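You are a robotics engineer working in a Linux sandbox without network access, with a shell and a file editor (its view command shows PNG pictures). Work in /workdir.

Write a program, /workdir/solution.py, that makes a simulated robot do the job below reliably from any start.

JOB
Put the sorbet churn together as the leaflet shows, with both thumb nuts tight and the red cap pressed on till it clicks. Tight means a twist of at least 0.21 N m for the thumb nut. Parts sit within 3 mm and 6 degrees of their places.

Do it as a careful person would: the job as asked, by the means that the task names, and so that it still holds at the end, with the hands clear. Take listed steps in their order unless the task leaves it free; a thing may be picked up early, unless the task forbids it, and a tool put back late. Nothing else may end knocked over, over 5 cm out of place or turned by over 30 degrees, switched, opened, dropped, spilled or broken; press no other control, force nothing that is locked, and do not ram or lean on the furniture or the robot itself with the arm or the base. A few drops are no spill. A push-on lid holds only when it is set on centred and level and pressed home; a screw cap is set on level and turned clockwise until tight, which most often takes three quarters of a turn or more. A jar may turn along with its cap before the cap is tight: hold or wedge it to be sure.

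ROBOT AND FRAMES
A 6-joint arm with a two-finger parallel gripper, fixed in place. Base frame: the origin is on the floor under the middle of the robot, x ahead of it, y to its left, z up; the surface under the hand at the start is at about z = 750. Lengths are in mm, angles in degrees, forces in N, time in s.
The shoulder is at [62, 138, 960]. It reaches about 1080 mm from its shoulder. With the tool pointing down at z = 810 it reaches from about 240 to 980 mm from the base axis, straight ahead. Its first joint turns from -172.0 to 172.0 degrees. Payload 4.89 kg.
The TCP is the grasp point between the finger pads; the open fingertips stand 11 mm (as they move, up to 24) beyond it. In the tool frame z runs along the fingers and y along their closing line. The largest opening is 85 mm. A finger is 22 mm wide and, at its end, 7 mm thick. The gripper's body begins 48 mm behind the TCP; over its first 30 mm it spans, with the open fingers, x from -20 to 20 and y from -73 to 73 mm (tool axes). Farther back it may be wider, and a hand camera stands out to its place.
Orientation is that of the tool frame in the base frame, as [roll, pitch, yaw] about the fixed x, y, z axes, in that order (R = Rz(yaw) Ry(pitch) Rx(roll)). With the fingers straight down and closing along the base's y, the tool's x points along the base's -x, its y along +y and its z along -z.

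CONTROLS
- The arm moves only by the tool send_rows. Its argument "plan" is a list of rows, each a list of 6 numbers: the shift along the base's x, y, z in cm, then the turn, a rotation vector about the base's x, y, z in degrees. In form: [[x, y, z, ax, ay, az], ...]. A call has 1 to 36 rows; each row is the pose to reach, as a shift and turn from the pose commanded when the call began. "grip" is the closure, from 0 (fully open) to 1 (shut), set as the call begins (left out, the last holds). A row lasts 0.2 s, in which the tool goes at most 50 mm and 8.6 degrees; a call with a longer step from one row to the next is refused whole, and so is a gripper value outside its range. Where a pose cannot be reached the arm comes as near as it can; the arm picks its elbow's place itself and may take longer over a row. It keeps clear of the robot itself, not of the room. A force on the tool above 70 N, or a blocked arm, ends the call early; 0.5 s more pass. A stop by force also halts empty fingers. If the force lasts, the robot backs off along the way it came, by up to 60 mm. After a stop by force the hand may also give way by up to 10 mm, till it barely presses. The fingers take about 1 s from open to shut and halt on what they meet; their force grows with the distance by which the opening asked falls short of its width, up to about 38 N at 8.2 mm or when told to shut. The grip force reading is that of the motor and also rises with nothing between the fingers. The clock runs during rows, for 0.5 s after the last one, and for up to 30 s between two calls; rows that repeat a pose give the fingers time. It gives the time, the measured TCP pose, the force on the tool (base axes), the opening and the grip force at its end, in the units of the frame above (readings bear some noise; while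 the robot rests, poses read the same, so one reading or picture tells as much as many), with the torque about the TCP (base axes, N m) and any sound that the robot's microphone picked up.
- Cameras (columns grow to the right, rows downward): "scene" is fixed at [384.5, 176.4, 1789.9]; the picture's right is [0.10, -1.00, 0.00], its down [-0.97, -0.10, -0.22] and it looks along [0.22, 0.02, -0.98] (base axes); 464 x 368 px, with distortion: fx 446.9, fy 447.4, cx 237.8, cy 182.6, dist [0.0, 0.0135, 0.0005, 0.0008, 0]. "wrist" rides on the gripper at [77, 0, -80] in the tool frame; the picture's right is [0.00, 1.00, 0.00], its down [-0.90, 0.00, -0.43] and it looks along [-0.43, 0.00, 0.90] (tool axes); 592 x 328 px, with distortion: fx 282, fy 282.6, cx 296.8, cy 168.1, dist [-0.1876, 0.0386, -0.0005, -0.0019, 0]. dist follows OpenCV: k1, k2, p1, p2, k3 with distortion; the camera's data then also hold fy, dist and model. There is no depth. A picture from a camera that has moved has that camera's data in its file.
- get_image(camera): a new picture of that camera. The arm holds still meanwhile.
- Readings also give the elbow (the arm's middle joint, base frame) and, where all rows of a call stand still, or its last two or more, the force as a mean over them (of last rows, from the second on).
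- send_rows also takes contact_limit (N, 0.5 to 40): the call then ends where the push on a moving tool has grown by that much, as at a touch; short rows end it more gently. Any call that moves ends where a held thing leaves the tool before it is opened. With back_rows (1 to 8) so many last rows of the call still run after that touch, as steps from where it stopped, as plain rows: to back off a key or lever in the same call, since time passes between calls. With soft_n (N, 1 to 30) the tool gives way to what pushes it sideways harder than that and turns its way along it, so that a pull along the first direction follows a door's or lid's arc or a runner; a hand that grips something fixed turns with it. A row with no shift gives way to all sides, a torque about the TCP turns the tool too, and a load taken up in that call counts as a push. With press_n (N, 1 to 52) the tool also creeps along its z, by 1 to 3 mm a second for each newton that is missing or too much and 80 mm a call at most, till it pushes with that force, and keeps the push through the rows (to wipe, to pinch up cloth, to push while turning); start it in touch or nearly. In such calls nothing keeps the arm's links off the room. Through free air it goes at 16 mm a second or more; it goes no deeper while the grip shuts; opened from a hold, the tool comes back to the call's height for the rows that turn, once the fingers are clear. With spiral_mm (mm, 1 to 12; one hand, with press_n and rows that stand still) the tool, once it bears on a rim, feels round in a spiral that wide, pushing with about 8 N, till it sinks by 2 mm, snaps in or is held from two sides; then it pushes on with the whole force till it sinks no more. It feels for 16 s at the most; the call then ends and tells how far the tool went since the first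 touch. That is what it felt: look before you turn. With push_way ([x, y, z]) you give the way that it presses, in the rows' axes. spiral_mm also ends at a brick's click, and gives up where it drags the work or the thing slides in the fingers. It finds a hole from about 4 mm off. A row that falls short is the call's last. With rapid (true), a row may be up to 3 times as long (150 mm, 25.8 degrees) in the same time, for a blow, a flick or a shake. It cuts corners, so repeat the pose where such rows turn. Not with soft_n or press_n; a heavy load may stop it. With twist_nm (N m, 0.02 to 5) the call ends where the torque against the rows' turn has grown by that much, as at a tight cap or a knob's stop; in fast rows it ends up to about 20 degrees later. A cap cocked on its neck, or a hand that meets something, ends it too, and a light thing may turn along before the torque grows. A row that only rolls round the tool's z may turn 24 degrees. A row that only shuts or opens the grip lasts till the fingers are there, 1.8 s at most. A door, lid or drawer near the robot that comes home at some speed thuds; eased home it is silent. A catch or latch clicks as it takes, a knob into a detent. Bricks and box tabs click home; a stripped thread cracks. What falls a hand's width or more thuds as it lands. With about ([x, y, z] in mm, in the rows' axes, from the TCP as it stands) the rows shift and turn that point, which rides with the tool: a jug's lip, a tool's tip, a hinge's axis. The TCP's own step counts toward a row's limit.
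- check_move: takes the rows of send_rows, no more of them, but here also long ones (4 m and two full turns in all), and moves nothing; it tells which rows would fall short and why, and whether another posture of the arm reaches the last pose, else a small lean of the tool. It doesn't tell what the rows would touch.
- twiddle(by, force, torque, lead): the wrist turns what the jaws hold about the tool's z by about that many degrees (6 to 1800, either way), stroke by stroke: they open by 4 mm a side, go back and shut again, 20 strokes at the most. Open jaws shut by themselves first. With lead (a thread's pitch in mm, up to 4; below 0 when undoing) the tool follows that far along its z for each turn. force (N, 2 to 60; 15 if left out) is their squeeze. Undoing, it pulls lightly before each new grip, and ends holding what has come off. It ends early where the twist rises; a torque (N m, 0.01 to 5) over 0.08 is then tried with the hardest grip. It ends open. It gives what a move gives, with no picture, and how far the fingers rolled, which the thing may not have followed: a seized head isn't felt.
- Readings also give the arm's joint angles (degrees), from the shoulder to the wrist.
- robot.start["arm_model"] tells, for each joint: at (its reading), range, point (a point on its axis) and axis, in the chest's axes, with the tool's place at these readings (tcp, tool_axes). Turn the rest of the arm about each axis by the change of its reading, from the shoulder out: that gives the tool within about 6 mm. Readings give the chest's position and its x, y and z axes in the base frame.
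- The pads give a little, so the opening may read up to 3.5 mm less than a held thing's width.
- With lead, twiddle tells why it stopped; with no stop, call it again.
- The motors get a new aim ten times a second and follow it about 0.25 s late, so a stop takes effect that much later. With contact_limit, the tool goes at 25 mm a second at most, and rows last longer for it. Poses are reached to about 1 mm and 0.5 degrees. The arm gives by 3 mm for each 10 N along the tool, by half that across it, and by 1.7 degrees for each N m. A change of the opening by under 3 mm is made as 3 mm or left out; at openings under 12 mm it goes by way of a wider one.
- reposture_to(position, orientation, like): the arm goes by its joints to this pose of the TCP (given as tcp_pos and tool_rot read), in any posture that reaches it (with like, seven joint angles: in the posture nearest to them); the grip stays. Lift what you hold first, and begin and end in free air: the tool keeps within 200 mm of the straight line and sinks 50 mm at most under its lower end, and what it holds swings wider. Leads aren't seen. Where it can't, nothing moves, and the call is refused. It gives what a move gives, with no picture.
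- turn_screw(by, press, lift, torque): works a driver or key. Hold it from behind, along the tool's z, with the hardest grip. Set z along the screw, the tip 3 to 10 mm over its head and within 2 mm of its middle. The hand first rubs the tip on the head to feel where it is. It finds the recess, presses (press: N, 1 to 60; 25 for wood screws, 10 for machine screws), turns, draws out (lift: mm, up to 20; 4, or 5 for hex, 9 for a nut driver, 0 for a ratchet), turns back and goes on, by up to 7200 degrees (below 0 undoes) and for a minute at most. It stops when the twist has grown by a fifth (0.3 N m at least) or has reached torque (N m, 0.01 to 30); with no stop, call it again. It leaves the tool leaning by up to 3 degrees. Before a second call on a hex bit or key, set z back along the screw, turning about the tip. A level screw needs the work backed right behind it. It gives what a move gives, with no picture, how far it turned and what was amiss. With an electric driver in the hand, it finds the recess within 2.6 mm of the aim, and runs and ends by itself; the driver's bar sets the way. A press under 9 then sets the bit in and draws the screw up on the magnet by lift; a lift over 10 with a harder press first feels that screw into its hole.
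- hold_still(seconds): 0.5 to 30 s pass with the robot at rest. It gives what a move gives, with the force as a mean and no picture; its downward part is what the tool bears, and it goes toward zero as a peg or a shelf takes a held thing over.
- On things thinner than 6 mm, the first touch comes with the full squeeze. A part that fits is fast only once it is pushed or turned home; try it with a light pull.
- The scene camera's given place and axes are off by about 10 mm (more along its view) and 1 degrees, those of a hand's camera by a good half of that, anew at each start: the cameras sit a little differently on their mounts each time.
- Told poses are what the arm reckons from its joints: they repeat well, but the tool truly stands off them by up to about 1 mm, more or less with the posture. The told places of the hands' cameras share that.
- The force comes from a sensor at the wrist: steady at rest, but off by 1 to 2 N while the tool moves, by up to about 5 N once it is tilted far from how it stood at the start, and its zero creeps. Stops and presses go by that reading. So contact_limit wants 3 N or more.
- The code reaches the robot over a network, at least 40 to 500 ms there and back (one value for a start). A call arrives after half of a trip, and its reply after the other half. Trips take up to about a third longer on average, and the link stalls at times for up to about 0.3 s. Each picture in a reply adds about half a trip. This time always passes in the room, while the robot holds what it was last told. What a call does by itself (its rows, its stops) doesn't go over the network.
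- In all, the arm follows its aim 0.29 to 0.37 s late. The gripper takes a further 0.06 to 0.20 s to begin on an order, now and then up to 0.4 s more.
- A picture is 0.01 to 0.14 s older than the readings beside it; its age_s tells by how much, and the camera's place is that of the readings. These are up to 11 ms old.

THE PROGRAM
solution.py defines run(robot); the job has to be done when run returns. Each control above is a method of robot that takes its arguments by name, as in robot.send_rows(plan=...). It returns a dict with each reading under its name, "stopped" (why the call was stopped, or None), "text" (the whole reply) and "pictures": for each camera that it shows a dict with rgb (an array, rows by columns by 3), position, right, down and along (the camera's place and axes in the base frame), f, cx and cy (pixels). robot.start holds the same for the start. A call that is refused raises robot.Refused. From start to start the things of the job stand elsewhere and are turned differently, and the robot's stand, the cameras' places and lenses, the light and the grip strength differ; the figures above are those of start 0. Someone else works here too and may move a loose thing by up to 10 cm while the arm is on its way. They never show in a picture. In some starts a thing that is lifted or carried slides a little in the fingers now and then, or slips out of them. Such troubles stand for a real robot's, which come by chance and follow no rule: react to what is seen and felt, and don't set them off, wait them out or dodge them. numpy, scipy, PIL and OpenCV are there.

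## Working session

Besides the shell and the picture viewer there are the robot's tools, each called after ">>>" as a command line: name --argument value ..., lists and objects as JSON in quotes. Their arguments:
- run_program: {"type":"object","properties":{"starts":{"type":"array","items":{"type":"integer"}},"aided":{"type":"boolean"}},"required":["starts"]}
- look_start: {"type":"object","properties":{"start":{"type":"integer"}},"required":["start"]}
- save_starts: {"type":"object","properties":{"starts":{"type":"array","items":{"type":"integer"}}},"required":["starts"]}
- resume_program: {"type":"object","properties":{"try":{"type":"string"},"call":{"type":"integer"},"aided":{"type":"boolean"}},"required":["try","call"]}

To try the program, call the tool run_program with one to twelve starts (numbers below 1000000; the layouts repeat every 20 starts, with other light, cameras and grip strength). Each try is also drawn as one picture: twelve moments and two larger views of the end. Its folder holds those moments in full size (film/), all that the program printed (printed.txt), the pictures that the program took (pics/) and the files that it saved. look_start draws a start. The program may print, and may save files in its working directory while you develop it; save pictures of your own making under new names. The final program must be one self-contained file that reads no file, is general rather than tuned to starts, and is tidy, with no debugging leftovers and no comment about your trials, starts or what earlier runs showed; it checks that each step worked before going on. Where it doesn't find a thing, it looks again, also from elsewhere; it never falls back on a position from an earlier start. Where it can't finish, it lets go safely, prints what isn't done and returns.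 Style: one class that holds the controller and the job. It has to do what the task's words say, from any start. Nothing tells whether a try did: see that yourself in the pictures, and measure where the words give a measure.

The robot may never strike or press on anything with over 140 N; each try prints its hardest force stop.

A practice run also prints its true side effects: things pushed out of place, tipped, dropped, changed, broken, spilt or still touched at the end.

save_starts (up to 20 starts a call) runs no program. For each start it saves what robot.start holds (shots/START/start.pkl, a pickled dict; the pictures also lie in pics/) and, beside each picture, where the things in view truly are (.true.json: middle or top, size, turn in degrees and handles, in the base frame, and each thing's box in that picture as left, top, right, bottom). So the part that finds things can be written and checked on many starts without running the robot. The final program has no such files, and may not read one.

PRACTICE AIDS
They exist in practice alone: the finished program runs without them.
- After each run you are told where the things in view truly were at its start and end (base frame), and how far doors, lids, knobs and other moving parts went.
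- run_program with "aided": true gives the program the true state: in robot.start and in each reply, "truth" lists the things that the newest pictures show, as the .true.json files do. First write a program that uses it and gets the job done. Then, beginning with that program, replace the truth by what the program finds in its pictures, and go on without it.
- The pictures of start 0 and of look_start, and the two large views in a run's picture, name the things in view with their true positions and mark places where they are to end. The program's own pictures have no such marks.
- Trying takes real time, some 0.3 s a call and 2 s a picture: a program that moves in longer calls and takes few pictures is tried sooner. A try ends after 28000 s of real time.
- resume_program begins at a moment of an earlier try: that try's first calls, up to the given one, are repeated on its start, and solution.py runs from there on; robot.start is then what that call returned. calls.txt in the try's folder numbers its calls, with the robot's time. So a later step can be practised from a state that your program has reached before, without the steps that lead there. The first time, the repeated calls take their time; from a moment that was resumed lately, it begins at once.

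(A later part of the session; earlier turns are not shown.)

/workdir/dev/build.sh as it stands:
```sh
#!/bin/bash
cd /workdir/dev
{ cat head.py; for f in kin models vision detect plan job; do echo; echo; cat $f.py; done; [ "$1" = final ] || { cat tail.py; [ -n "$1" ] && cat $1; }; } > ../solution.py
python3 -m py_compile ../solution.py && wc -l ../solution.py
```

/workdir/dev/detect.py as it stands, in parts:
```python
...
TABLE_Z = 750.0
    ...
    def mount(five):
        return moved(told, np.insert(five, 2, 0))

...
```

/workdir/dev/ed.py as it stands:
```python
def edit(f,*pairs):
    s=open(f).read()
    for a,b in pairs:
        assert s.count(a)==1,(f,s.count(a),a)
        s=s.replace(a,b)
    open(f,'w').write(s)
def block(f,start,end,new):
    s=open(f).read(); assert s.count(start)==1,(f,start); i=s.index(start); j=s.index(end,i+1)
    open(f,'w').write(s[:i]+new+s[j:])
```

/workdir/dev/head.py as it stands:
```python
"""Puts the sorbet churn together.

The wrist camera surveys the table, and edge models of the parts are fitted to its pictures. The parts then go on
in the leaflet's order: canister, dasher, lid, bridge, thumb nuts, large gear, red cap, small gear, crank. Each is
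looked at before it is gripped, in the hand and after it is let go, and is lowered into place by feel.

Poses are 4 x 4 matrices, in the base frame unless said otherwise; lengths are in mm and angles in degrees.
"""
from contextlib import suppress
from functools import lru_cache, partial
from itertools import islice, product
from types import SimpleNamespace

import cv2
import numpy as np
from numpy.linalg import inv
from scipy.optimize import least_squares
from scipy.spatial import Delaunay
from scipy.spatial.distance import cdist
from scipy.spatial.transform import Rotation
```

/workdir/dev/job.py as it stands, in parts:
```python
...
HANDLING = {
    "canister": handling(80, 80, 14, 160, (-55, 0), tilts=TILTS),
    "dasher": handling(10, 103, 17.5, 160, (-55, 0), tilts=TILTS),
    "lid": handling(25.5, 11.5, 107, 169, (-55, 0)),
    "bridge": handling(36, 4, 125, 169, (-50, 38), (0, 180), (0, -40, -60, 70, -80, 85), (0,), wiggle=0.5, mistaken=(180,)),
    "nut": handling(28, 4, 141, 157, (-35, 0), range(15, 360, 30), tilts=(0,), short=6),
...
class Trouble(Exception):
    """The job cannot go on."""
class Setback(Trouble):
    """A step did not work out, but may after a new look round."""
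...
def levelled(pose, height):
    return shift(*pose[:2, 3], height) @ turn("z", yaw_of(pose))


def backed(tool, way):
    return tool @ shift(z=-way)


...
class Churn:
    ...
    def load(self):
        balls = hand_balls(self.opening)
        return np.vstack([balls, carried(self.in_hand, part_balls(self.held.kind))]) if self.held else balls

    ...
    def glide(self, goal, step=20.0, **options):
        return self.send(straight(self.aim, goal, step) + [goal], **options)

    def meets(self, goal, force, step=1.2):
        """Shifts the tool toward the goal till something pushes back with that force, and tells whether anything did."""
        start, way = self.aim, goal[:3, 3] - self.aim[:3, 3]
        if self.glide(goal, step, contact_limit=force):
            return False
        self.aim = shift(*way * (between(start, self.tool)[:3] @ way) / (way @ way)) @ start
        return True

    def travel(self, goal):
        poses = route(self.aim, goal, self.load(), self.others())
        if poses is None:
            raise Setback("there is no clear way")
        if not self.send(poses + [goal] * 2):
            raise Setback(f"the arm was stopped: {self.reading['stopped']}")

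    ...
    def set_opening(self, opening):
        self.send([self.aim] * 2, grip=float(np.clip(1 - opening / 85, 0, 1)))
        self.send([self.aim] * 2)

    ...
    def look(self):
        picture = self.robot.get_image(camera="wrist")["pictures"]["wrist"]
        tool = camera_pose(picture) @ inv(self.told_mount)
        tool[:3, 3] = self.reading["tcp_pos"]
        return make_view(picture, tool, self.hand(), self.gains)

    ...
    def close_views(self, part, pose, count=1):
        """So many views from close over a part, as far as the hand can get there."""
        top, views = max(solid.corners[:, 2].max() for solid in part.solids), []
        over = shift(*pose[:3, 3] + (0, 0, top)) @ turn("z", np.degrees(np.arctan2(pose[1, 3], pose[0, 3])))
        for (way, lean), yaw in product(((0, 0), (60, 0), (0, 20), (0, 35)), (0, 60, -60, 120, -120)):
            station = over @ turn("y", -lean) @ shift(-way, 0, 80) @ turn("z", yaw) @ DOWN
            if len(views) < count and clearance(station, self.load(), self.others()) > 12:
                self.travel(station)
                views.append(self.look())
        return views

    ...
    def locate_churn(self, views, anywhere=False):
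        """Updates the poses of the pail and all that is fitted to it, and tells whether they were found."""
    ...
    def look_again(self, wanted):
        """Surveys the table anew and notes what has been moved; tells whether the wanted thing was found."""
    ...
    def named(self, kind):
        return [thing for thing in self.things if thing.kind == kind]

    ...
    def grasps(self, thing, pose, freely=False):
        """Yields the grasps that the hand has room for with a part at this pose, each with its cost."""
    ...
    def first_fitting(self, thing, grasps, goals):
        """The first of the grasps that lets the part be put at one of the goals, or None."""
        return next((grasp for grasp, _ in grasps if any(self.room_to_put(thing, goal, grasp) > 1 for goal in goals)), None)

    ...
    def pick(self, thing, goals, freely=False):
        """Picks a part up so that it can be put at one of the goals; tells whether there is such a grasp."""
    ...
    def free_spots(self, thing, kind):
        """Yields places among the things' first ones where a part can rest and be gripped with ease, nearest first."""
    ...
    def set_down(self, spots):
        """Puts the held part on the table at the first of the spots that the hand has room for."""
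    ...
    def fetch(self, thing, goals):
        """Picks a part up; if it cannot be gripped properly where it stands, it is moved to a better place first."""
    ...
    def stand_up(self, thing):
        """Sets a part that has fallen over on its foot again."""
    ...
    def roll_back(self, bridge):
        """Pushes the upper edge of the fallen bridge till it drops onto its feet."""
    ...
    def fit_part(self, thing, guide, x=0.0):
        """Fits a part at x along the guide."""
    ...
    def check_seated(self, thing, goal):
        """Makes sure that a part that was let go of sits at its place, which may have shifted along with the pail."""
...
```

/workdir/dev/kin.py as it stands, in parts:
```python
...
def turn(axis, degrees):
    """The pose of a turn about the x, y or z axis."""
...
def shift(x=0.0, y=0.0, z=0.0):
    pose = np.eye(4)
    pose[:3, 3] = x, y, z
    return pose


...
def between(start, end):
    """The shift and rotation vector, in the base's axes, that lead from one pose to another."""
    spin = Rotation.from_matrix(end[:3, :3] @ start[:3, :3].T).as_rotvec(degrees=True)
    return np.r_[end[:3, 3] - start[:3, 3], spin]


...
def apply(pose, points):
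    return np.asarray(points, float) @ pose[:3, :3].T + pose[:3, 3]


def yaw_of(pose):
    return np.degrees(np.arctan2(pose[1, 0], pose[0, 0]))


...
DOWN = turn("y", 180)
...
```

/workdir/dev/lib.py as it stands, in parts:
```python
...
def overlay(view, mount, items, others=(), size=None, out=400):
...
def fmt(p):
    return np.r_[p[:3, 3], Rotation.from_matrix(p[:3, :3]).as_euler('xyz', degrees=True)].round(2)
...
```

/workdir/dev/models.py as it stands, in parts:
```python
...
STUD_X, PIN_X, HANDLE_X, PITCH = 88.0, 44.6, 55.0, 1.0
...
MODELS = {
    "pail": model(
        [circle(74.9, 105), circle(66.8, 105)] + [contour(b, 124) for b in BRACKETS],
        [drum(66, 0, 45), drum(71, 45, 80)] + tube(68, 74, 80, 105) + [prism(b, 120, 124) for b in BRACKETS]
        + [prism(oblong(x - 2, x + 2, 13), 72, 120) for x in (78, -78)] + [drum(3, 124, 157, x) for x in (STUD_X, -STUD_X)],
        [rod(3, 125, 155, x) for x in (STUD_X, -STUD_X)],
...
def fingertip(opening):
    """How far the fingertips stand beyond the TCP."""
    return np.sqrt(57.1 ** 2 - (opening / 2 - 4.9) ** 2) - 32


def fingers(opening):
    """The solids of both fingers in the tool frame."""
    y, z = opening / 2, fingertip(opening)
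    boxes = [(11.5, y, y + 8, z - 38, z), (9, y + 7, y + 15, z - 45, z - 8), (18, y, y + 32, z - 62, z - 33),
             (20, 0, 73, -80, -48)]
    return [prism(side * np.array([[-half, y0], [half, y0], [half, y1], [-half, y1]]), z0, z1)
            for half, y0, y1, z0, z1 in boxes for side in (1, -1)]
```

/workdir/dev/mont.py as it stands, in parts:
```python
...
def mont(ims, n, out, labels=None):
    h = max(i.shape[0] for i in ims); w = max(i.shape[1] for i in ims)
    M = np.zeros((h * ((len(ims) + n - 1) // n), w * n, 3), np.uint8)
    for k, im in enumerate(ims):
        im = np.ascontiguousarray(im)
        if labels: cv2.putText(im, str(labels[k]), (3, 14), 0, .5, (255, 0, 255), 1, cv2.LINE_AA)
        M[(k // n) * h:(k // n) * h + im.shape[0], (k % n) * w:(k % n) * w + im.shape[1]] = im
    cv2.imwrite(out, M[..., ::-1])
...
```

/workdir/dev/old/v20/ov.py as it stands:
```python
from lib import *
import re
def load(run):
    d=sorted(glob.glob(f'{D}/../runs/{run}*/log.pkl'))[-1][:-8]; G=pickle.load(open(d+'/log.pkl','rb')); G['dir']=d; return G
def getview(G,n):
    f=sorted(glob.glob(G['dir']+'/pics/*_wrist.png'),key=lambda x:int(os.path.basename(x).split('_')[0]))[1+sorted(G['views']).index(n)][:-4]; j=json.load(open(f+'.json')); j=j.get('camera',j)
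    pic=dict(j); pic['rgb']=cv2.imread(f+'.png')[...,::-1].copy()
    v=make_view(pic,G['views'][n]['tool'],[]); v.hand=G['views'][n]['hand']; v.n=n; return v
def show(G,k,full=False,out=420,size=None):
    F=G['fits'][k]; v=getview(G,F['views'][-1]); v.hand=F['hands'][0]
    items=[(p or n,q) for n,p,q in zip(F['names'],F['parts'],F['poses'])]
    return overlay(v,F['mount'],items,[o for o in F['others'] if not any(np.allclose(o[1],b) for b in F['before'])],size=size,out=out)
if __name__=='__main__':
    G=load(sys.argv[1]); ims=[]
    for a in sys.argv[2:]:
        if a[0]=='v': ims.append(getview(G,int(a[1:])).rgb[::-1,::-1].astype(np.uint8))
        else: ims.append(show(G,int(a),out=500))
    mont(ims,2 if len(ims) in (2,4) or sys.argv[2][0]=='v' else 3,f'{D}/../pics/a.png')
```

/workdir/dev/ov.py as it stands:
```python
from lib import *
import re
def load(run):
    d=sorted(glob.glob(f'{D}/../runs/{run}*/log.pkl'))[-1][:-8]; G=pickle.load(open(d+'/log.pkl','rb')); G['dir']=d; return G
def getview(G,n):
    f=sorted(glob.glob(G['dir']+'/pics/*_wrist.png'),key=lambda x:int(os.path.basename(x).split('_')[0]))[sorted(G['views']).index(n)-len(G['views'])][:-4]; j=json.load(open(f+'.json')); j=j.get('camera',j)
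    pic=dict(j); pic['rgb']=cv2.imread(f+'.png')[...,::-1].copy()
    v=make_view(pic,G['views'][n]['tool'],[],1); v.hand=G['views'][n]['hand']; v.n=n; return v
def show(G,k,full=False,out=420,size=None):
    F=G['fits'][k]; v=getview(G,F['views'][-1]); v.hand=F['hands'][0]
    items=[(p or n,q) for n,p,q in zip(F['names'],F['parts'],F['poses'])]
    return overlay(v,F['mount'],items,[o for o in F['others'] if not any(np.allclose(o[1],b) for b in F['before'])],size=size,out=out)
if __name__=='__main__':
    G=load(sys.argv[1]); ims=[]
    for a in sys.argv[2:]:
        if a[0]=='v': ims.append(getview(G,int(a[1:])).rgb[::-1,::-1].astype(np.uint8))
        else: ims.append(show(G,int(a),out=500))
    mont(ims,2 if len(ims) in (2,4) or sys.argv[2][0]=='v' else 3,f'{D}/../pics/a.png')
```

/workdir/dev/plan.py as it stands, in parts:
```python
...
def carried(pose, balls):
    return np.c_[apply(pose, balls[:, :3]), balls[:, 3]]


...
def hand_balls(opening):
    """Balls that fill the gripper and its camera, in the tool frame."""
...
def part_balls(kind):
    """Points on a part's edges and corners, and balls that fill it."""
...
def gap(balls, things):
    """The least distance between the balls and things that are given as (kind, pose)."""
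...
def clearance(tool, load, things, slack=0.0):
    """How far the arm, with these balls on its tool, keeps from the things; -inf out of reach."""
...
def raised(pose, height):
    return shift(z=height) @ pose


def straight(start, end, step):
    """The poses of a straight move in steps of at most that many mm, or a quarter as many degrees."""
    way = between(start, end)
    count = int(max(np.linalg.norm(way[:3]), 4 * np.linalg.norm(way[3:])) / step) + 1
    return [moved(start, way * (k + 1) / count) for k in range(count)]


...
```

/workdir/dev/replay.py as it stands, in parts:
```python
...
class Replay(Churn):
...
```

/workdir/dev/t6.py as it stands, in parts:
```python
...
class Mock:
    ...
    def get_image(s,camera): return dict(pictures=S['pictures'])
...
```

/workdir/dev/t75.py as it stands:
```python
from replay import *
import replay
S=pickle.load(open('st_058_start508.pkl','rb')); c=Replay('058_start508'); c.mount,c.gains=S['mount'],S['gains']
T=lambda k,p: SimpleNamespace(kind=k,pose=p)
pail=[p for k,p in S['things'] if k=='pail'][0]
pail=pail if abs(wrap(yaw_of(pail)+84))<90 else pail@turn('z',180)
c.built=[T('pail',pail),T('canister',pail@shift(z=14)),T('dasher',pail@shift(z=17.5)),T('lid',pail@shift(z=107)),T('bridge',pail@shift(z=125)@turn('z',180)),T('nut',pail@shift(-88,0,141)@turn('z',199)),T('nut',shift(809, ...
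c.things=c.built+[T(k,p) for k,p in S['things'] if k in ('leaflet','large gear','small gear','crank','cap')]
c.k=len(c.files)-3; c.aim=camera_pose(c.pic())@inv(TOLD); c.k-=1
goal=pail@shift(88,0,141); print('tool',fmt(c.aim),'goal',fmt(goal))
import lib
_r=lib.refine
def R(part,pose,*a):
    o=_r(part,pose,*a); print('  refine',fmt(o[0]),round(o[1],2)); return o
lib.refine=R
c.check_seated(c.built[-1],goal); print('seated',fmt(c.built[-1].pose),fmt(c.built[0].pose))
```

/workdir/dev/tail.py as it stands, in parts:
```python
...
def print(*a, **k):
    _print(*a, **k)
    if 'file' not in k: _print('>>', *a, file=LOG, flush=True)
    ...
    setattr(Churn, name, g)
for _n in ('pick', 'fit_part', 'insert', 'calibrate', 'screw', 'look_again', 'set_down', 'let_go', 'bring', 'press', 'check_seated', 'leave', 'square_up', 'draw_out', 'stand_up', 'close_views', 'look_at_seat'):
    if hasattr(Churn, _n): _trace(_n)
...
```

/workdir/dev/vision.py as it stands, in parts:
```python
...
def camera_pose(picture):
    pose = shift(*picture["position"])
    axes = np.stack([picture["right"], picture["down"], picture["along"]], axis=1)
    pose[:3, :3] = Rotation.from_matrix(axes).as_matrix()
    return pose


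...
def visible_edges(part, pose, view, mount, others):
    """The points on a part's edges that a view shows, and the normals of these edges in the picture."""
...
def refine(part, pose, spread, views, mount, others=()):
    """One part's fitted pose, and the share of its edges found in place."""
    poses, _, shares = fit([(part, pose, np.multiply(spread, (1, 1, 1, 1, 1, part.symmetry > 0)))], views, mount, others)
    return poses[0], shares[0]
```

```bash
cd /workdir/dev; grep "fallen small gear" ../runs/046_start206/log.txt | tail -3 | cut -c1-140; cat ../runs/046_start206/printed.txt | tail -2; python3 - <<'E'
from ed import *
block('job.py','    def fetch(','    def stand_up(','''    def fetch(self, thing, goals):
        """Picks a part up; if it cannot be gripped properly where it stands, it is moved to a better place first."""
        if not self.pick(thing, goals):
            spots = [spot for spot in islice(self.free_spots(thing, thing.kind), 80)
                     if self.first_fitting(thing, self.grasps(thing, spot), goals) is not None]
            if not self.pick(thing, spots, freely=True):
                self.push(thing, self.strokes_to_free(thing))
                raise Setback(f"the {thing.kind} had to be pushed clear")
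            self.set_down(spots)
            if not self.pick(thing, goals):
                raise Setback(f"the {thing.kind} is hard to get at")

''')
block('job.py','    def roll_back(','    # Fitting','''    def roll_back(self, bridge):
        """Pushes the upper edge of the fallen bridge till it drops onto its feet."""
        spec = HANDLING[bridge.kind]
        self.push(bridge, [[bridge.pose @ shift(spot, y, spec.floor + fingertip(0)) @ turn("z", yaw) @ DOWN for y in (36, -4)]
                           for spot, yaw in product(spec.spots, (90, -90))])
        self.look_again(bridge)
        if bridge.kind != "bridge":
            raise Setback("the bridge still lies on its side")

    def strokes_to_free(self, thing):
        """Yields strokes of the shut fingertips that would shove a part to where it can be gripped."""
        balls, others = carried(thing.pose, part_balls(thing.kind)), self.others(thing)
        middle, least = balls[:, :2].mean(axis=0), min(gap(balls, others), 8) - 1
        for way, bearing in product((50, 80), range(0, 360, 20)):
            along = shift(*middle, TABLE_Z) @ turn("z", bearing)
            shoves = [shift(*along[:2, 0] * part) for part in np.linspace(0, way, 5)]
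            if (self.work_area.find_simplex(apply(shoves[-1] @ along, (0, 0, 0))[:2]) >= 0
                    and all(gap(carried(shove, balls), others) > least for shove in shoves)
                    and any(self.grasps(thing, shoves[-1] @ thing.pose, freely=True))):
                x, y, _ = apply(inv(along), balls[:, :3]).T
                back = x[np.abs(y) < 14].min()
                for lean, toward, yaw in product((0, 15, 30, 40), range(0, 360, 45), (90, -90, 0, 180)):
                    hand = turn("z", toward) @ turn("y", lean) @ turn("z", yaw - toward) @ backed(DOWN, fingertip(0))
                    yield [along @ shift(back + ahead, 0, 3 + lean / 5) @ hand for ahead in (-18, way - 8)]

    def push(self, thing, strokes):
        """Pushes a part with the shut fingertips, by the first of the strokes (start, end) that the hand has room for."""
        hand, others = hand_balls(0), self.others(thing)
        for start, end in strokes:
            if (all(clearance(pose, hand, self.others()) > 2 for pose in (start, backed(start, 40)))
                    and all(clearance(pose, hand, others) > 3 for pose in straight(start, end, 15) + [backed(end, 40)])):
                break
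        else:
            raise Trouble(f"the {thing.kind} cannot be got at")
        self.set_opening(0)
        self.travel(backed(start, 40))
        if not self.meets(start, 6, 3):
            self.meets(end, 6, 2)
        self.glide(backed(self.aim, 40), 6)

''')
E
cat > t76.py <<'E'
from replay import *
def state(run,pose):
    S=pickle.load(open(f'st_{run}.pkl','rb')); c=Replay(run); c.mount,c.gains=S['mount'],S['gains']; c.work_area=Delaunay(S['area'])
    T=lambda k,p: SimpleNamespace(kind=k,pose=p)
    pail=shift(702,380,750)@turn('z',-90)
    c.built=[T('pail',pail),T('canister',pail@shift(z=14)),T('dasher',pail@shift(z=17.5)),T('lid',pail@shift(z=107)),T('bridge',pail@shift(z=125)),T('nut',pail@shift(-88,0,141)),T('nut',pail@shift(88,0,141)),T('large gear',pail@shift(z=141)),T('cap',pail@shift(z=161))]
    c.things=c.built+[T(k,p) for k,p in S['things'] if k in ('leaflet','crank')]+[T('fallen small gear',pose)]
    c.log=[]; c.meets=lambda g,*a: c.log.append(fmt(g)); c.glide=lambda *a: None
    return c
if __name__=='__main__':
    c=state('058_start506',shift(767.4,446,750)@turn('z',159)); g=c.things[-1]
    t=time.time()
    try: c.push(g,c.strokes_to_free(g)); print(c.log)
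    except Trouble as e: print(e)
    print(time.time()-t)
E
python3 t76.py
```

```text
== pick fallen small gear
== pick fallen small gear
>> Not done: the fallen small gear cannot be gripped where it stands. Not fitted: crank, small gear.
Not done: the fallen small gear cannot be gripped where it stands. Not fitted: crank, small gear.
the fallen small gear cannot be got at
5.890620470046997
```

```bash
cd /workdir/dev; grep "^fit.*fallen small gear" ../runs/046_start206/log.txt | tail -3 | cut -c1-140; cat > t77.py <<'E'
from t76 import *
c=state('058_start506',shift(767.4,446,750)@turn('z',159)); thing=c.things[-1]; self=c
balls, others = carried(thing.pose, part_balls(thing.kind)), self.others(thing)
middle=balls[:, :2].mean(axis=0); print(middle,gap(balls,others))
hand=hand_balls(0)
for way, bearing in product((50, 80), range(0, 360, 20)):
    along = shift(*middle, TABLE_Z) @ turn("z", bearing)
    shoves = [shift(*along[:2, 0] * part) for part in np.linspace(0, way, 5)]
    a=self.work_area.find_simplex(apply(shoves[-1] @ along, (0, 0, 0))[:2]) >= 0
    b=min(gap(carried(shove, balls), others) for shove in shoves)
    if b<0: continue
    g=len(list(self.grasps(thing, shoves[-1] @ thing.pose, freely=True)))
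    x, y, _ = apply(inv(along), balls[:, :3]).T; back = x[np.abs(y) < 14].min(); best=(-99,)
    if way==50:
      for lean, toward, yaw in product((0, 15, 30, 40), range(0, 360, 45), range(0,360,45)):
        h = turn("z", toward) @ turn("y", lean) @ turn("z", yaw - toward) @ backed(DOWN, fingertip(0))
        s=along @ shift(back -18, 0, 3 + lean / 5) @ h
        best=max(best,(round(float(clearance(s,hand,self.others())),1),lean,toward+bearing,yaw))
    print(way,bearing,a,round(b,1),g,round(back),best)
E
python3 t77.py
```

```text
fit10 fallen small gear v[16, 18, 20] 741.7 296.6 750.0 0.0 0.0 -72.1 d=-1.3,1.6,0.0,0.0,0.0,-0.2 s=0.15
fit12 fallen small gear v[29, 31, 33] 897.3 548.4 750.0 0.0 0.0 35.7 d=0.3,-0.6,0.0,0.0,0.0,-1.7 s=0.42
fit13 fallen small gear v[16, 18, 20] 895.9 549.0 750.0 0.0 0.0 38.4 d=-0.4,0.6,0.0,0.0,0.0,0.5 s=0.40
[774.73286048 443.19735743] 14.564239967677693
50 0 True 14.6 1 -37 (-6.8, 40, 90, 315)
50 20 True 14.6 1 -23 (-15.2, 40, 110, 180)
50 40 True 14.6 2 -17 (-13.9, 30, 85, 225)
50 60 True 14.6 1 -15 (-9.9, 30, 330, 315)
50 80 True 14.6 0 -19 (-6.8, 15, 395, 135)
50 100 True 14.6 0 -22 (7.8, 30, 325, 270)
50 120 True 14.6 0 -23 (10.8, 40, 300, 225)
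50 140 True 14.6 0 -23 (14.2, 30, 320, 90)
50 160 True 2.5 0 -21 (11.3, 15, 340, 270)
50 300 True 1.3 0 -23 (2.4, 30, 480, 180)
50 320 True 12.5 2 -38 (2.4, 30, 455, 270)
50 340 True 14.6 0 -38 (0.3, 40, 475, 180)
80 0 True 13.0 6 -37 (-99,)
80 20 True 14.6 6 -23 (-99,)
80 40 True 14.6 2 -17 (-99,)
80 60 True 14.6 4 -15 (-99,)
80 80 True 14.6 4 -19 (-99,)
80 100 True 14.6 8 -22 (-99,)
80 120 True 14.6 20 -23 (-99,)
80 140 True 14.6 7 -23 (-99,)
80 160 True 2.0 4 -21 (-99,)
80 300 True 1.3 4 -23 (-99,)
80 320 True 12.7 0 -38 (-99,)
80 340 True 7.4 2 -38 (-99,)
```

```bash
cd /workdir/dev; cat > t78.py <<'E'
from t76 import *
for P in (shift(767.4,446,750)@turn('z',159), shift(897.3,548.4,750)@turn('z',35.7)):
  c=state('058_start506',P); thing=c.things[-1]; self=c
  balls, others = carried(thing.pose, part_balls(thing.kind)), self.others(thing)
  middle=balls[:, :2].mean(axis=0); print(middle,gap(balls,others))
  hand=hand_balls(0)
  for bearing in range(0, 360, 20):
    along = shift(*middle, TABLE_Z) @ turn("z", bearing)
    x, y, _ = apply(inv(along), balls[:, :3]).T; back = x[np.abs(y) < 14].min(); best=(-99,)
    for lean, toward, yaw in product((0, 15, 30, 40), range(0, 360, 30), range(0,360,45)):
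        if lean==0 and toward: continue
        h = turn("z", toward) @ turn("y", lean) @ turn("z", yaw - toward) @ backed(DOWN, fingertip(0))
        at=lambda a: along @ shift(back +a, 0, 3 + lean / 5) @ h
        s=clearance(at(-18),hand,self.others())
        if s<2: continue
        far=-18
        while far<90 and clearance(at(far+10),hand,others)>3: far+=10
        best=max(best,(far,round(float(s),1),lean,(toward+bearing)%360,yaw))
    if best[0]>-99: print(bearing,round(back),best,[len(list(self.grasps(thing, shift(*along[:2, 0] * w) @ thing.pose, freely=True))) for w in (30,50,65,80)])
E
time python3 t78.py
```

```text
[774.73286048 443.19735743] 14.564239967677693
100 -22 (-18, 5.4, 40, 310, 225) [0, 0, 2, 8]
120 -23 (-8, 10.8, 40, 300, 225) [0, 0, 7, 20]
140 -23 (12, 11.3, 30, 320, 225) [0, 0, 1, 7]
160 -21 (2, 11.3, 15, 340, 270) [0, 0, 0, 4]
180 -23 (2, 8.0, 15, 90, 0) [0, 0, 0, 0]
200 -24 (-8, 10.0, 15, 320, 315) [0, 0, 0, 0]
220 -23 (2, 12.6, 15, 100, 225) [0, 0, 0, 0]
240 -18 (2, 12.3, 15, 90, 0) [0, 0, 0, 0]
260 -14 (-8, 13.7, 30, 110, 270) [0, 0, 0, 0]
280 -18 (2, 9.5, 15, 70, 315) [0, 0, 0, 0]
300 -23 (2, 8.2, 15, 60, 315) [0, 0, 3, 4]
320 -38 (-8, 9.3, 40, 110, 315) [0, 2, 0, 0]
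340 -38 (-8, 6.8, 40, 130, 90) [0, 0, 2, 2]
[890.93162298 543.80985595] 101.0193866277238
0 -23 (12, 8.2, 15, 210, 315) [0, 0, 0, 0]
20 -22 (2, 11.9, 15, 230, 270) [0, 0, 0, 0]
40 -21 (2, 9.9, 15, 220, 270) [0, 0, 0, 0]
60 -23 (12, 10.2, 15, 210, 270) [0, 0, 0, 0]
80 -24 (2, 12.5, 15, 230, 270) [0, 0, 0, 0]
100 -23 (-8, 11.9, 15, 220, 180) [0, 0, 0, 0]
340 -23 (2, 9.8, 15, 220, 180) [0, 0, 0, 0]
real	0m29.543s
user	0m29.677s
sys	0m0.048s
```

```bash
cd /workdir/dev; cat > t79.py <<'E'
from t76 import *
for P in (shift(767.4,446,750)@turn('z',159), shift(897.3,548.4,750)@turn('z',35.7)):
  c=state('058_start506',P); thing=c.things[-1]; self=c
  balls, others = carried(thing.pose, part_balls(thing.kind)), self.others(thing)
  middle=balls[:, :2].mean(axis=0); print(middle,gap(balls,others))
  hand=hand_balls(85)
  for bearing in range(0, 360, 20):
    along = shift(*middle, TABLE_Z) @ turn("z", bearing)
    x, y, _ = apply(inv(along), balls[:, :3]).T; back = x[np.abs(y) < 14].min(); best=(-99,)
    for tilt, yaw, side in product((0, 15, -15, 30, -30,45,-45), range(0,360,20),(1,-1)):
        h = turn("z", yaw) @ shift(0, 46*side) @ turn("y", tilt) @ backed(DOWN, fingertip(85))
        at=lambda a: along @ shift(back +a, 0, 3 + abs(tilt) / 5) @ h
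        s=clearance(at(-18),hand,self.others())
        if s<2: continue
        far=-18
        while far<90 and clearance(at(far+10),hand,others)>3: far+=10
        best=max(best,(far,round(float(s),1),tilt,yaw,side))
    if best[0]>-99: print(bearing,round(back),best,[len(list(self.grasps(thing, shift(*along[:2, 0] * w) @ thing.pose, freely=True))) for w in (30,50,65,80)])
E
time python3 t79.py
```

```text
[774.73286048 443.19735743] 14.564239967677693
100 -22 (-18, 3.6, 15, 300, -1) [0, 0, 2, 8]
120 -23 (-8, 7.3, 15, 200, 1) [0, 0, 7, 20]
140 -23 (2, 6.8, 30, 160, 1) [0, 0, 1, 7]
160 -21 (12, 8.2, 0, 20, -1) [0, 0, 0, 4]
180 -23 (12, 8.3, 0, 340, -1) [0, 0, 0, 0]
200 -24 (12, 8.8, 0, 340, -1) [0, 0, 0, 0]
220 -23 (12, 10.9, 0, 220, -1) [0, 0, 0, 0]
240 -18 (12, 10.4, 0, 220, -1) [0, 0, 0, 0]
260 -14 (2, 11.9, 15, 220, -1) [0, 0, 0, 0]
280 -18 (2, 11.4, 15, 200, -1) [0, 0, 0, 0]
300 -23 (22, 11.7, 15, 160, -1) [0, 0, 3, 4]
320 -38 (62, 8.2, 15, 140, -1) [0, 2, 0, 0]
340 -38 (-8, 7.9, 30, 120, -1) [0, 0, 2, 2]
[890.93162298 543.80985595] 101.0193866277238
0 -23 (22, 3.9, 15, 260, -1) [0, 0, 0, 0]
20 -22 (22, 2.6, 15, 240, -1) [0, 0, 0, 0]
40 -21 (22, 4.2, 15, 220, -1) [0, 0, 0, 0]
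60 -23 (22, 4.4, 15, 200, -1) [0, 0, 0, 0]
80 -24 (42, 7.2, 30, 200, -1) [0, 0, 0, 0]
100 -23 (52, 15.5, 30, 180, -1) [0, 0, 0, 0]
120 -17 (52, 17.0, 15, 140, -1) [0, 0, 0, 0]
280 -17 (82, 4.5, 30, 0, -1) [0, 0, 2, 0]
300 -16 (92, 3.8, 15, 320, -1) [0, 0, 0, 0]
320 -20 (22, 6.6, 15, 300, -1) [0, 0, 0, 0]
340 -23 (22, 6.5, 15, 280, -1) [0, 0, 0, 0]
real	0m26.744s
user	0m26.850s
sys	0m0.068s
```

```bash
cd /workdir/dev; python3 - <<'E'
from ed import *
edit('job.py',('self.push(thing, self.strokes_to_free(thing))','self.push(thing, self.strokes_to_free(thing), 85)'))
block('job.py','    def roll_back(','    # Fitting','''    def roll_back(self, bridge):
        """Pushes the upper edge of the fallen bridge till it drops onto its feet."""
        spec = HANDLING[bridge.kind]
        strokes = [[bridge.pose @ shift(spot, y, spec.floor + fingertip(0)) @ turn("z", yaw) @ DOWN for y in (36, -4)]
                   for spot, yaw in product(spec.spots, (90, -90))]
        self.push(bridge, strokes, 0)
        self.set_opening(85)
        self.look_again(bridge)
        if bridge.kind != "bridge":
            raise Setback("the bridge still lies on its side")

    def strokes_to_free(self, thing):
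        """Yields strokes with which one finger of the open hand would shove a part toward where it can be gripped."""
        balls, others = carried(thing.pose, part_balls(thing.kind)), self.others(thing)
        middle, least, ways = balls[:, :2].mean(axis=0), min(gap(balls, others), 8) - 1, []
        for needed, bearing in product((35, 50, 65, 80), range(0, 360, 20)):
            along = shift(*middle, TABLE_Z) @ turn("z", bearing)
            shoves = [shift(*along[:2, 0] * part) for part in np.linspace(0, needed, 5)]
            if (self.work_area.find_simplex(middle + shoves[-1][:2, 3]) >= 0
                    and all(gap(carried(shove, balls), others) > least for shove in shoves)
                    and any(self.grasps(thing, shoves[-1] @ thing.pose, freely=True))):
                x, y, _ = apply(inv(along), balls[:, :3]).T
                ways.append((along @ shift(x[np.abs(y) < 14].min()), needed))
        for share, (back, needed) in product((1, 0.6, 0.3), ways):
            for tilt, yaw, side in product((0, 15, -15, 30, -30), range(0, 360, 20), (46, -46)):
                hand = turn("z", yaw) @ shift(0, side, 3 + abs(tilt) / 5) @ turn("y", tilt) @ backed(DOWN, fingertip(85))
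                yield [back @ shift(ahead) @ hand for ahead in (-18, share * needed - 4)]

    def push(self, thing, strokes, opening):
        """Pushes a part with the fingertips, by the first of the strokes (start, end) that the hand has room for."""
        hand, others = hand_balls(opening), self.others(thing)
        for start, end in strokes:
            if (all(clearance(pose, hand, self.others()) > 2 for pose in (start, backed(start, 40)))
                    and all(clearance(pose, hand, others) > 3 for pose in [backed(end, 40)] + straight(start, end, 15))):
                break
        else:
            raise Trouble(f"the {thing.kind} cannot be got at")
        self.set_opening(opening)
        self.travel(backed(start, 40))
        if not self.meets(start, 6, 3):
            self.meets(end, 6, 2)
        self.glide(backed(self.aim, 40), 6)

''')
E
cat > t80.py <<'E'
from t76 import *
for P in (shift(767.4,446,750)@turn('z',159), shift(897.3,548.4,750)@turn('z',35.7)):
    c=state('058_start506',P); g=c.things[-1]; t=time.time()
    try: c.push(g,c.strokes_to_free(g),85); print(c.log)
    except Trouble as e: print(e)
    print(time.time()-t)
E
python3 t80.py
cat > mkres2.py <<'E'
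# mkres2.py RUN: resume experiment for layout 6 with all but small gear and crank fitted
import sys; from t76 import *
run=sys.argv[1]; c=state(run,shift(837,470,750)); c.things[-1].kind='small gear'
open('x7.py','w').write(f'''

def assemble(self):
    self.mount = np.array({c.mount.tolist()}); self.gains = np.array({c.gains.tolist()})
    self.told_mount = inv(self.aim) @ camera_pose(self.robot.get_image(camera="wrist")["pictures"]["wrist"])
    self.things = [SimpleNamespace(kind=k, pose=np.array(p)) for k, p in {[(k,p.tolist()) for k,p in c.others()]}]
    self.work_area = Delaunay(np.array({c.work_area.points.round().tolist()}))
    self.built = self.named("pail") + [t for t in self.things if t.pose[2, 3] > TABLE_Z + 5]
    one = {{t.kind: t for t in self.things}}
    self.look_again(one["small gear"])
    self.fit_part(one["small gear"], one["bridge"], PIN_X)
    self.fit_part(one["crank"], one["small gear"])
Churn.assemble = assemble
_init = Churn.__init__
def init(self, robot):
    if "wrist" not in robot.start.get("pictures", {{}}): robot.start["pictures"] = robot.get_image(camera="wrist")["pictures"]
    _init(self, robot)
Churn.__init__ = init
''')
E
python3 mkres2.py 058_start506; sed -i "s/'close_views', 'look_at_seat')/'close_views', 'look_at_seat', 'push')/" tail.py; ./build.sh x7.py; grep -h "bridge middle" /dev/null
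```

```text
[array([776.97, 489.7 , 766.6 , 180.  , -15.  , -80.  ]), array([814.51, 458.2 , 766.6 , 180.  , -15.  , -80.  ])]
5.481971025466919
[array([840.55, 564.61, 768.5 , 180.  , -30.  , 100.  ]), array([854.27, 486.81, 768.5 , 180.  , -30.  , 100.  ])]
1.3861799240112305
1693 ../solution.py
```

>>> resume_program --try "058_start506" --call 365

```text
start 506: the program ran to its end; ended at 1143 s after 21 calls; force stops 0; side effects: none; picture: runs/059_start506/film.png
truly, at the start (base frame, mm): churn pail middle [703.0, 380.0, 828.0], turned -91.0 degrees; churn canister middle [747.0, 568.0, 800.0], turned -105.0 degrees; churn dasher middle [723.0, 687.0, 825.0], turned 81.0 degrees; canister lid middle [633.0, 578.0, 762.0], turned 91.0 degrees; gear bridge middle [574.0, 294.0, 773.0], turned -96.0 degrees; large gear middle [567.0, 79.0, 760.0], turned -64.0 degrees; small gear middle [837.0, 470.0, 778.0], turned 97.0 degrees; churn crank middle [738.0, 73.0, 772.0], turned -5.0 degrees; thumb nut middle [834.0, 115.0, 758.0], turned -43.0 degrees; thumb nut middle [646.0, 106.0, 758.0], turned 121.0 degrees; shaft cap middle [817.0, 326.0, 757.0], turned 6.0 degrees
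truly, at the end (base frame, mm): churn pail middle [702.0, 380.0, 828.0], turned -90.0 degrees; churn canister middle [702.0, 380.0, 814.0], turned -119.0 degrees; canister lid middle [702.0, 380.0, 869.0], turned 77.0 degrees; gear bridge middle [702.0, 380.0, 898.0], turned -90.0 degrees; large gear middle [701.0, 380.0, 901.0], turned 0.0 degrees; churn crank middle [738.0, 73.0, 772.0], turned -5.0 degrees; thumb nut middle [702.0, 468.0, 899.0], turned -10.0 degrees; thumb nut middle [703.0, 292.0, 899.0], turned 164.0 degrees; shaft cap middle [702.0, 379.0, 918.0], turned 22.0 degrees
Not done: the fallen small gear cannot be got at. Not fitted: crank, small gear.
```

```bash
cd /workdir/dev; grep -v "^view\|^#" ../runs/059_start506/log.txt | cut -c1-130 | tail -24; cat > t81.py <<'E'
from ov import *
G=load('059_start506'); ks=[k for k,F in enumerate(G['fits']) if F['names']==['fallen small gear']]
F=G['fits'][ks[-1]]; ims=[]
for n in sorted(G['views']):
    v=getview(G,n)
    if len(visible_edges(MODELS['fallen small gear'],F['poses'][0],v,F['mount'],F['others'])[0])>20: ims.append(overlay(v,F['mount'],[('fallen small gear',F['poses'][0])],F['others'],size=90,out=400))
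mont(ims,3,f'{D}/../pics/a.png')
E
python3 t81.py
```

```text
fit4 small gear v[16, 18, 20] 755.4 446.9 750.0 0.0 0.0 19.9 d=-0.6,-1.1,0.0,0.0,0.0,-0.2 s=0.27
fit5 small gear v[16, 18, 20] 400.5 -263.2 750.0 0.0 0.0 30.4 d=0.5,0.8,0.0,0.0,0.0,0.3 s=0.13
fit6 small gear v[16, 18, 20] 794.2 443.1 750.0 0.0 0.0 79.5 d=-1.8,-0.9,0.0,0.0,0.0,-0.9 s=0.10
== close_views
fit7 small gear v[16, 18, 20] 770.7 443.8 750.0 0.0 0.0 72.6 d=-0.1,0.0,0.0,0.0,0.0,1.0 s=0.36
== close_views
fit8 small gear v[16, 18, 20] 755.6 446.6 750.0 0.0 0.0 19.7 d=-0.8,-0.3,0.0,0.0,0.0,-0.2 s=0.28
fit9 fallen small gear v[16, 18, 20] 763.1 454.6 750.0 0.0 0.0 172.7 d=-0.9,-1.4,0.0,0.0,0.0,3.2 s=0.34
fit10 fallen small gear v[16, 18, 20] 396.6 -265.9 750.0 0.0 0.0 77.6 d=0.6,0.1,0.0,0.0,0.0,-0.4 s=0.10
fit11 fallen small gear v[16, 18, 20] 765.2 489.1 750.0 0.0 0.0 81.7 d=1.2,0.1,0.0,0.0,0.0,-3.1 s=0.10
fit12 fallen small gear v[16, 18, 20] 780.1 438.1 750.0 0.0 0.0 -84.8 d=0.1,0.1,0.0,0.0,0.0,-1.7 s=0.22
== close_views
fit13 fallen small gear v[16, 18, 20] 763.9 444.0 750.0 0.0 0.0 -169.7 d=-1.2,-0.7,0.0,0.0,0.0,4.1 s=0.44
== close_views
fit14 fallen small gear v[16, 18, 20] 780.6 437.6 750.0 0.0 0.0 -84.3 d=0.5,-0.5,0.0,0.0,0.0,0.5 s=0.18
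fit15 fallen small gear v[16, 18, 20] 765.1 438.4 750.0 0.0 0.0 -170.0 d=-0.8,-0.6,0.0,0.0,0.0,-0.2 s=0.45
== fit_part fallen small gear bridge
== stand_up fallen small gear
== pick fallen small gear
== pick fallen small gear
== push fallen small gear
>> Not done: the fallen small gear cannot be got at. Not fitted: crank, small gear.
== leave
RSS 206 cpu 121
```

View /workdir/pics/a.png

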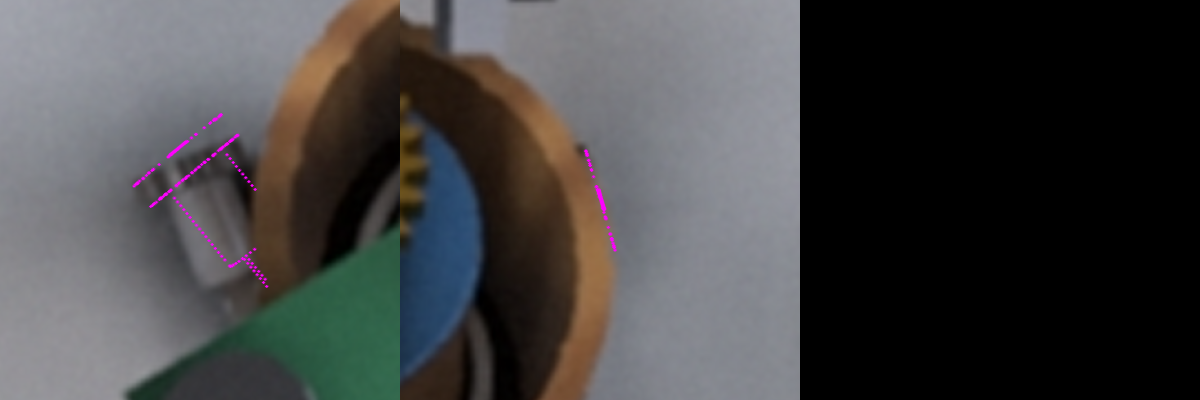

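```bash
cd /workdir/dev; python3 - <<'E'
from ed import *
edit('job.py',('''        for (way, lean), yaw in product(((0, 0), (60, 0), (0, 20), (0, 35)), (0, 60, -60, 120, -120)):
            station = over @ turn("y", -lean) @ shift(-way, 0, 80) @ turn("z", yaw) @ DOWN
''','''        for height, (way, lean), yaw in product((80, 200), ((0, 0), (60, 0), (0, 20), (0, 35)), (0, 60, -60, 120, -120)):
            station = over @ turn("y", -lean) @ shift(-way, 0, height) @ turn("z", yaw) @ DOWN
'''))
E
cat > t82.py <<'E'
from t76 import *
c=state('058_start506',shift(765,446,750)@turn('z',170)); g=c.things[-1]; c.width=8
c.look=lambda: c.aim
for tool in c.close_views(MODELS[g.kind],g.pose,20):
    v=SimpleNamespace(tool=tool,hand=fingers(8),lens=dict(f=282,fy=282,cx=296,cy=168,dist=[-0.1876,0.0386,0,0,0]),rgb=np.zeros((328,592,3)))
    print(fmt(tool),len(visible_edges(MODELS[g.kind],g.pose,v,c.mount,c.others(g))[0]),len(visible_edges(MODELS[g.kind],g.pose,v,c.mount,[])[0]))
for yaw in (159,165,172,180):
    c=state('058_start506',shift(765,448,750)@turn('z',yaw)); g=c.things[-1]
    try: c.push(g,c.strokes_to_free(g),85); print(yaw,c.log)
    except Trouble as e: print(yaw,e)
E
python3 t82.py
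```

```text
[ 765.    446.    981.09 -180.      0.   -149.76] 60 201
[765.   446.   981.09 180.     0.   -89.76] 209 289
[765.   446.   981.09 180.     0.   150.24] 169 188
[765.   446.   981.09 180.     0.   -29.76] 285 285
[ 765.    446.    981.09 -180.      0.     90.24] 277 277
[ 713.17  415.78  981.09 -180.      0.   -149.76] 0 239
[713.17 415.78 981.09 180.     0.   -89.76] 52 277
[713.17 415.78 981.09 180.     0.   150.24] 57 218
[713.17 415.78 981.09 180.     0.   -29.76] 248 289
[ 713.17  415.78  981.09 -180.      0.     90.24] 201 201
[ 705.91  411.55  969.03 -180.     20.   -149.76] 0 240
[ 705.91  411.55  969.03 -162.5     9.85  -88.24] 0 206
[705.91 411.55 969.03 162.5    9.85 148.72] 0 242
[ 705.91  411.55  969.03 -162.5    -9.85  -31.28] 187 286
[705.91 411.55 969.03 162.5   -9.85  91.76] 164 207
159 [array([774.57, 491.7 , 766.6 , 180.  , -15.  , -80.  ]), array([812.11, 460.2 , 766.6 , 180.  , -15.  , -80.  ])]
165 the fallen small gear cannot be got at
172 the fallen small gear cannot be got at
180 the fallen small gear cannot be got at
```

```bash
cd /workdir/dev; cp job.py old/job_push.py; cp old/v27/job.py job.py; python3 - <<'E'
from ed import *
block('job.py','    def check_seated(','    # The job','''    def check_seated(self, thing, goal):
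        """Makes sure that a part that was let go of sits at its place, which may have shifted along with the pail."""
        self.set_opening(85)
        in_pail = inv(self.built[0].pose) @ goal
        for again, station in enumerate([self.aim] + [raised(self.aim, 30) @ turn("z", yaw) for yaw in (60, -60, 0)]):
            if clearance(station, self.load(), self.others()) > 2:
                self.travel(station)
                views = [self.look()]
                if again and self.locate_churn(views):
                    goal = self.built[0].pose @ in_pail
                    thing.pose = shift(*goal[:3, 3]) @ turn("z", yaw_of(thing.pose))
                pose, share = refine(MODELS[thing.kind], thing.pose, (1, 1, 1, 0, 0, 2), views, self.mount,
                                     self.others(thing))
                if share > 0.25 and np.linalg.norm(between(goal, pose)[:3]) < 3.5:
                    thing.pose = levelled(pose, goal[2, 3])
                    return
        raise Trouble(f"the {thing.kind} is not seen at its place")

''')
E
python3 t75.py | tail -1; ./build.sh final; python3 unused.py; awk 'length>125' ../solution.py | wc -l; diff old/final_v27.py ../solution.py; mkdir -p old/v28; cp head.py kin.py models.py vision.py detect.py plan.py job.py old/v28/; cp ../solution.py old/final_v28.py
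```

```text
seated [809.34 287.29 891.     0.     0.    65.36] [803.09 374.98 750.     0.     0.   -85.9 ]
1589 ../solution.py
method __init__
def run
0
1527c1527
<         """Makes sure that a part that was let go of sits at its place."""
---
>         """Makes sure that a part that was let go of sits at its place, which may have shifted along with the pail."""
1529c1529,1530
<         for station in (self.aim, raised(self.aim, 30) @ turn("z", 60), raised(self.aim, 30) @ turn("z", -60)):
---
>         in_pail = inv(self.built[0].pose) @ goal
>         for again, station in enumerate([self.aim] + [raised(self.aim, 30) @ turn("z", yaw) for yaw in (60, -60, 0)]):
1532c1533,1537
<                 pose, share = refine(MODELS[thing.kind], thing.pose, (1, 1, 1, 0, 0, 2), [self.look()], self.mount,
---
>                 views = [self.look()]
>                 if again and self.locate_churn(views):
>                     goal = self.built[0].pose @ in_pail
>                     thing.pose = shift(*goal[:3, 3]) @ turn("z", yaw_of(thing.pose))
>                 pose, share = refine(MODELS[thing.kind], thing.pose, (1, 1, 1, 0, 0, 2), views, self.mount,
```

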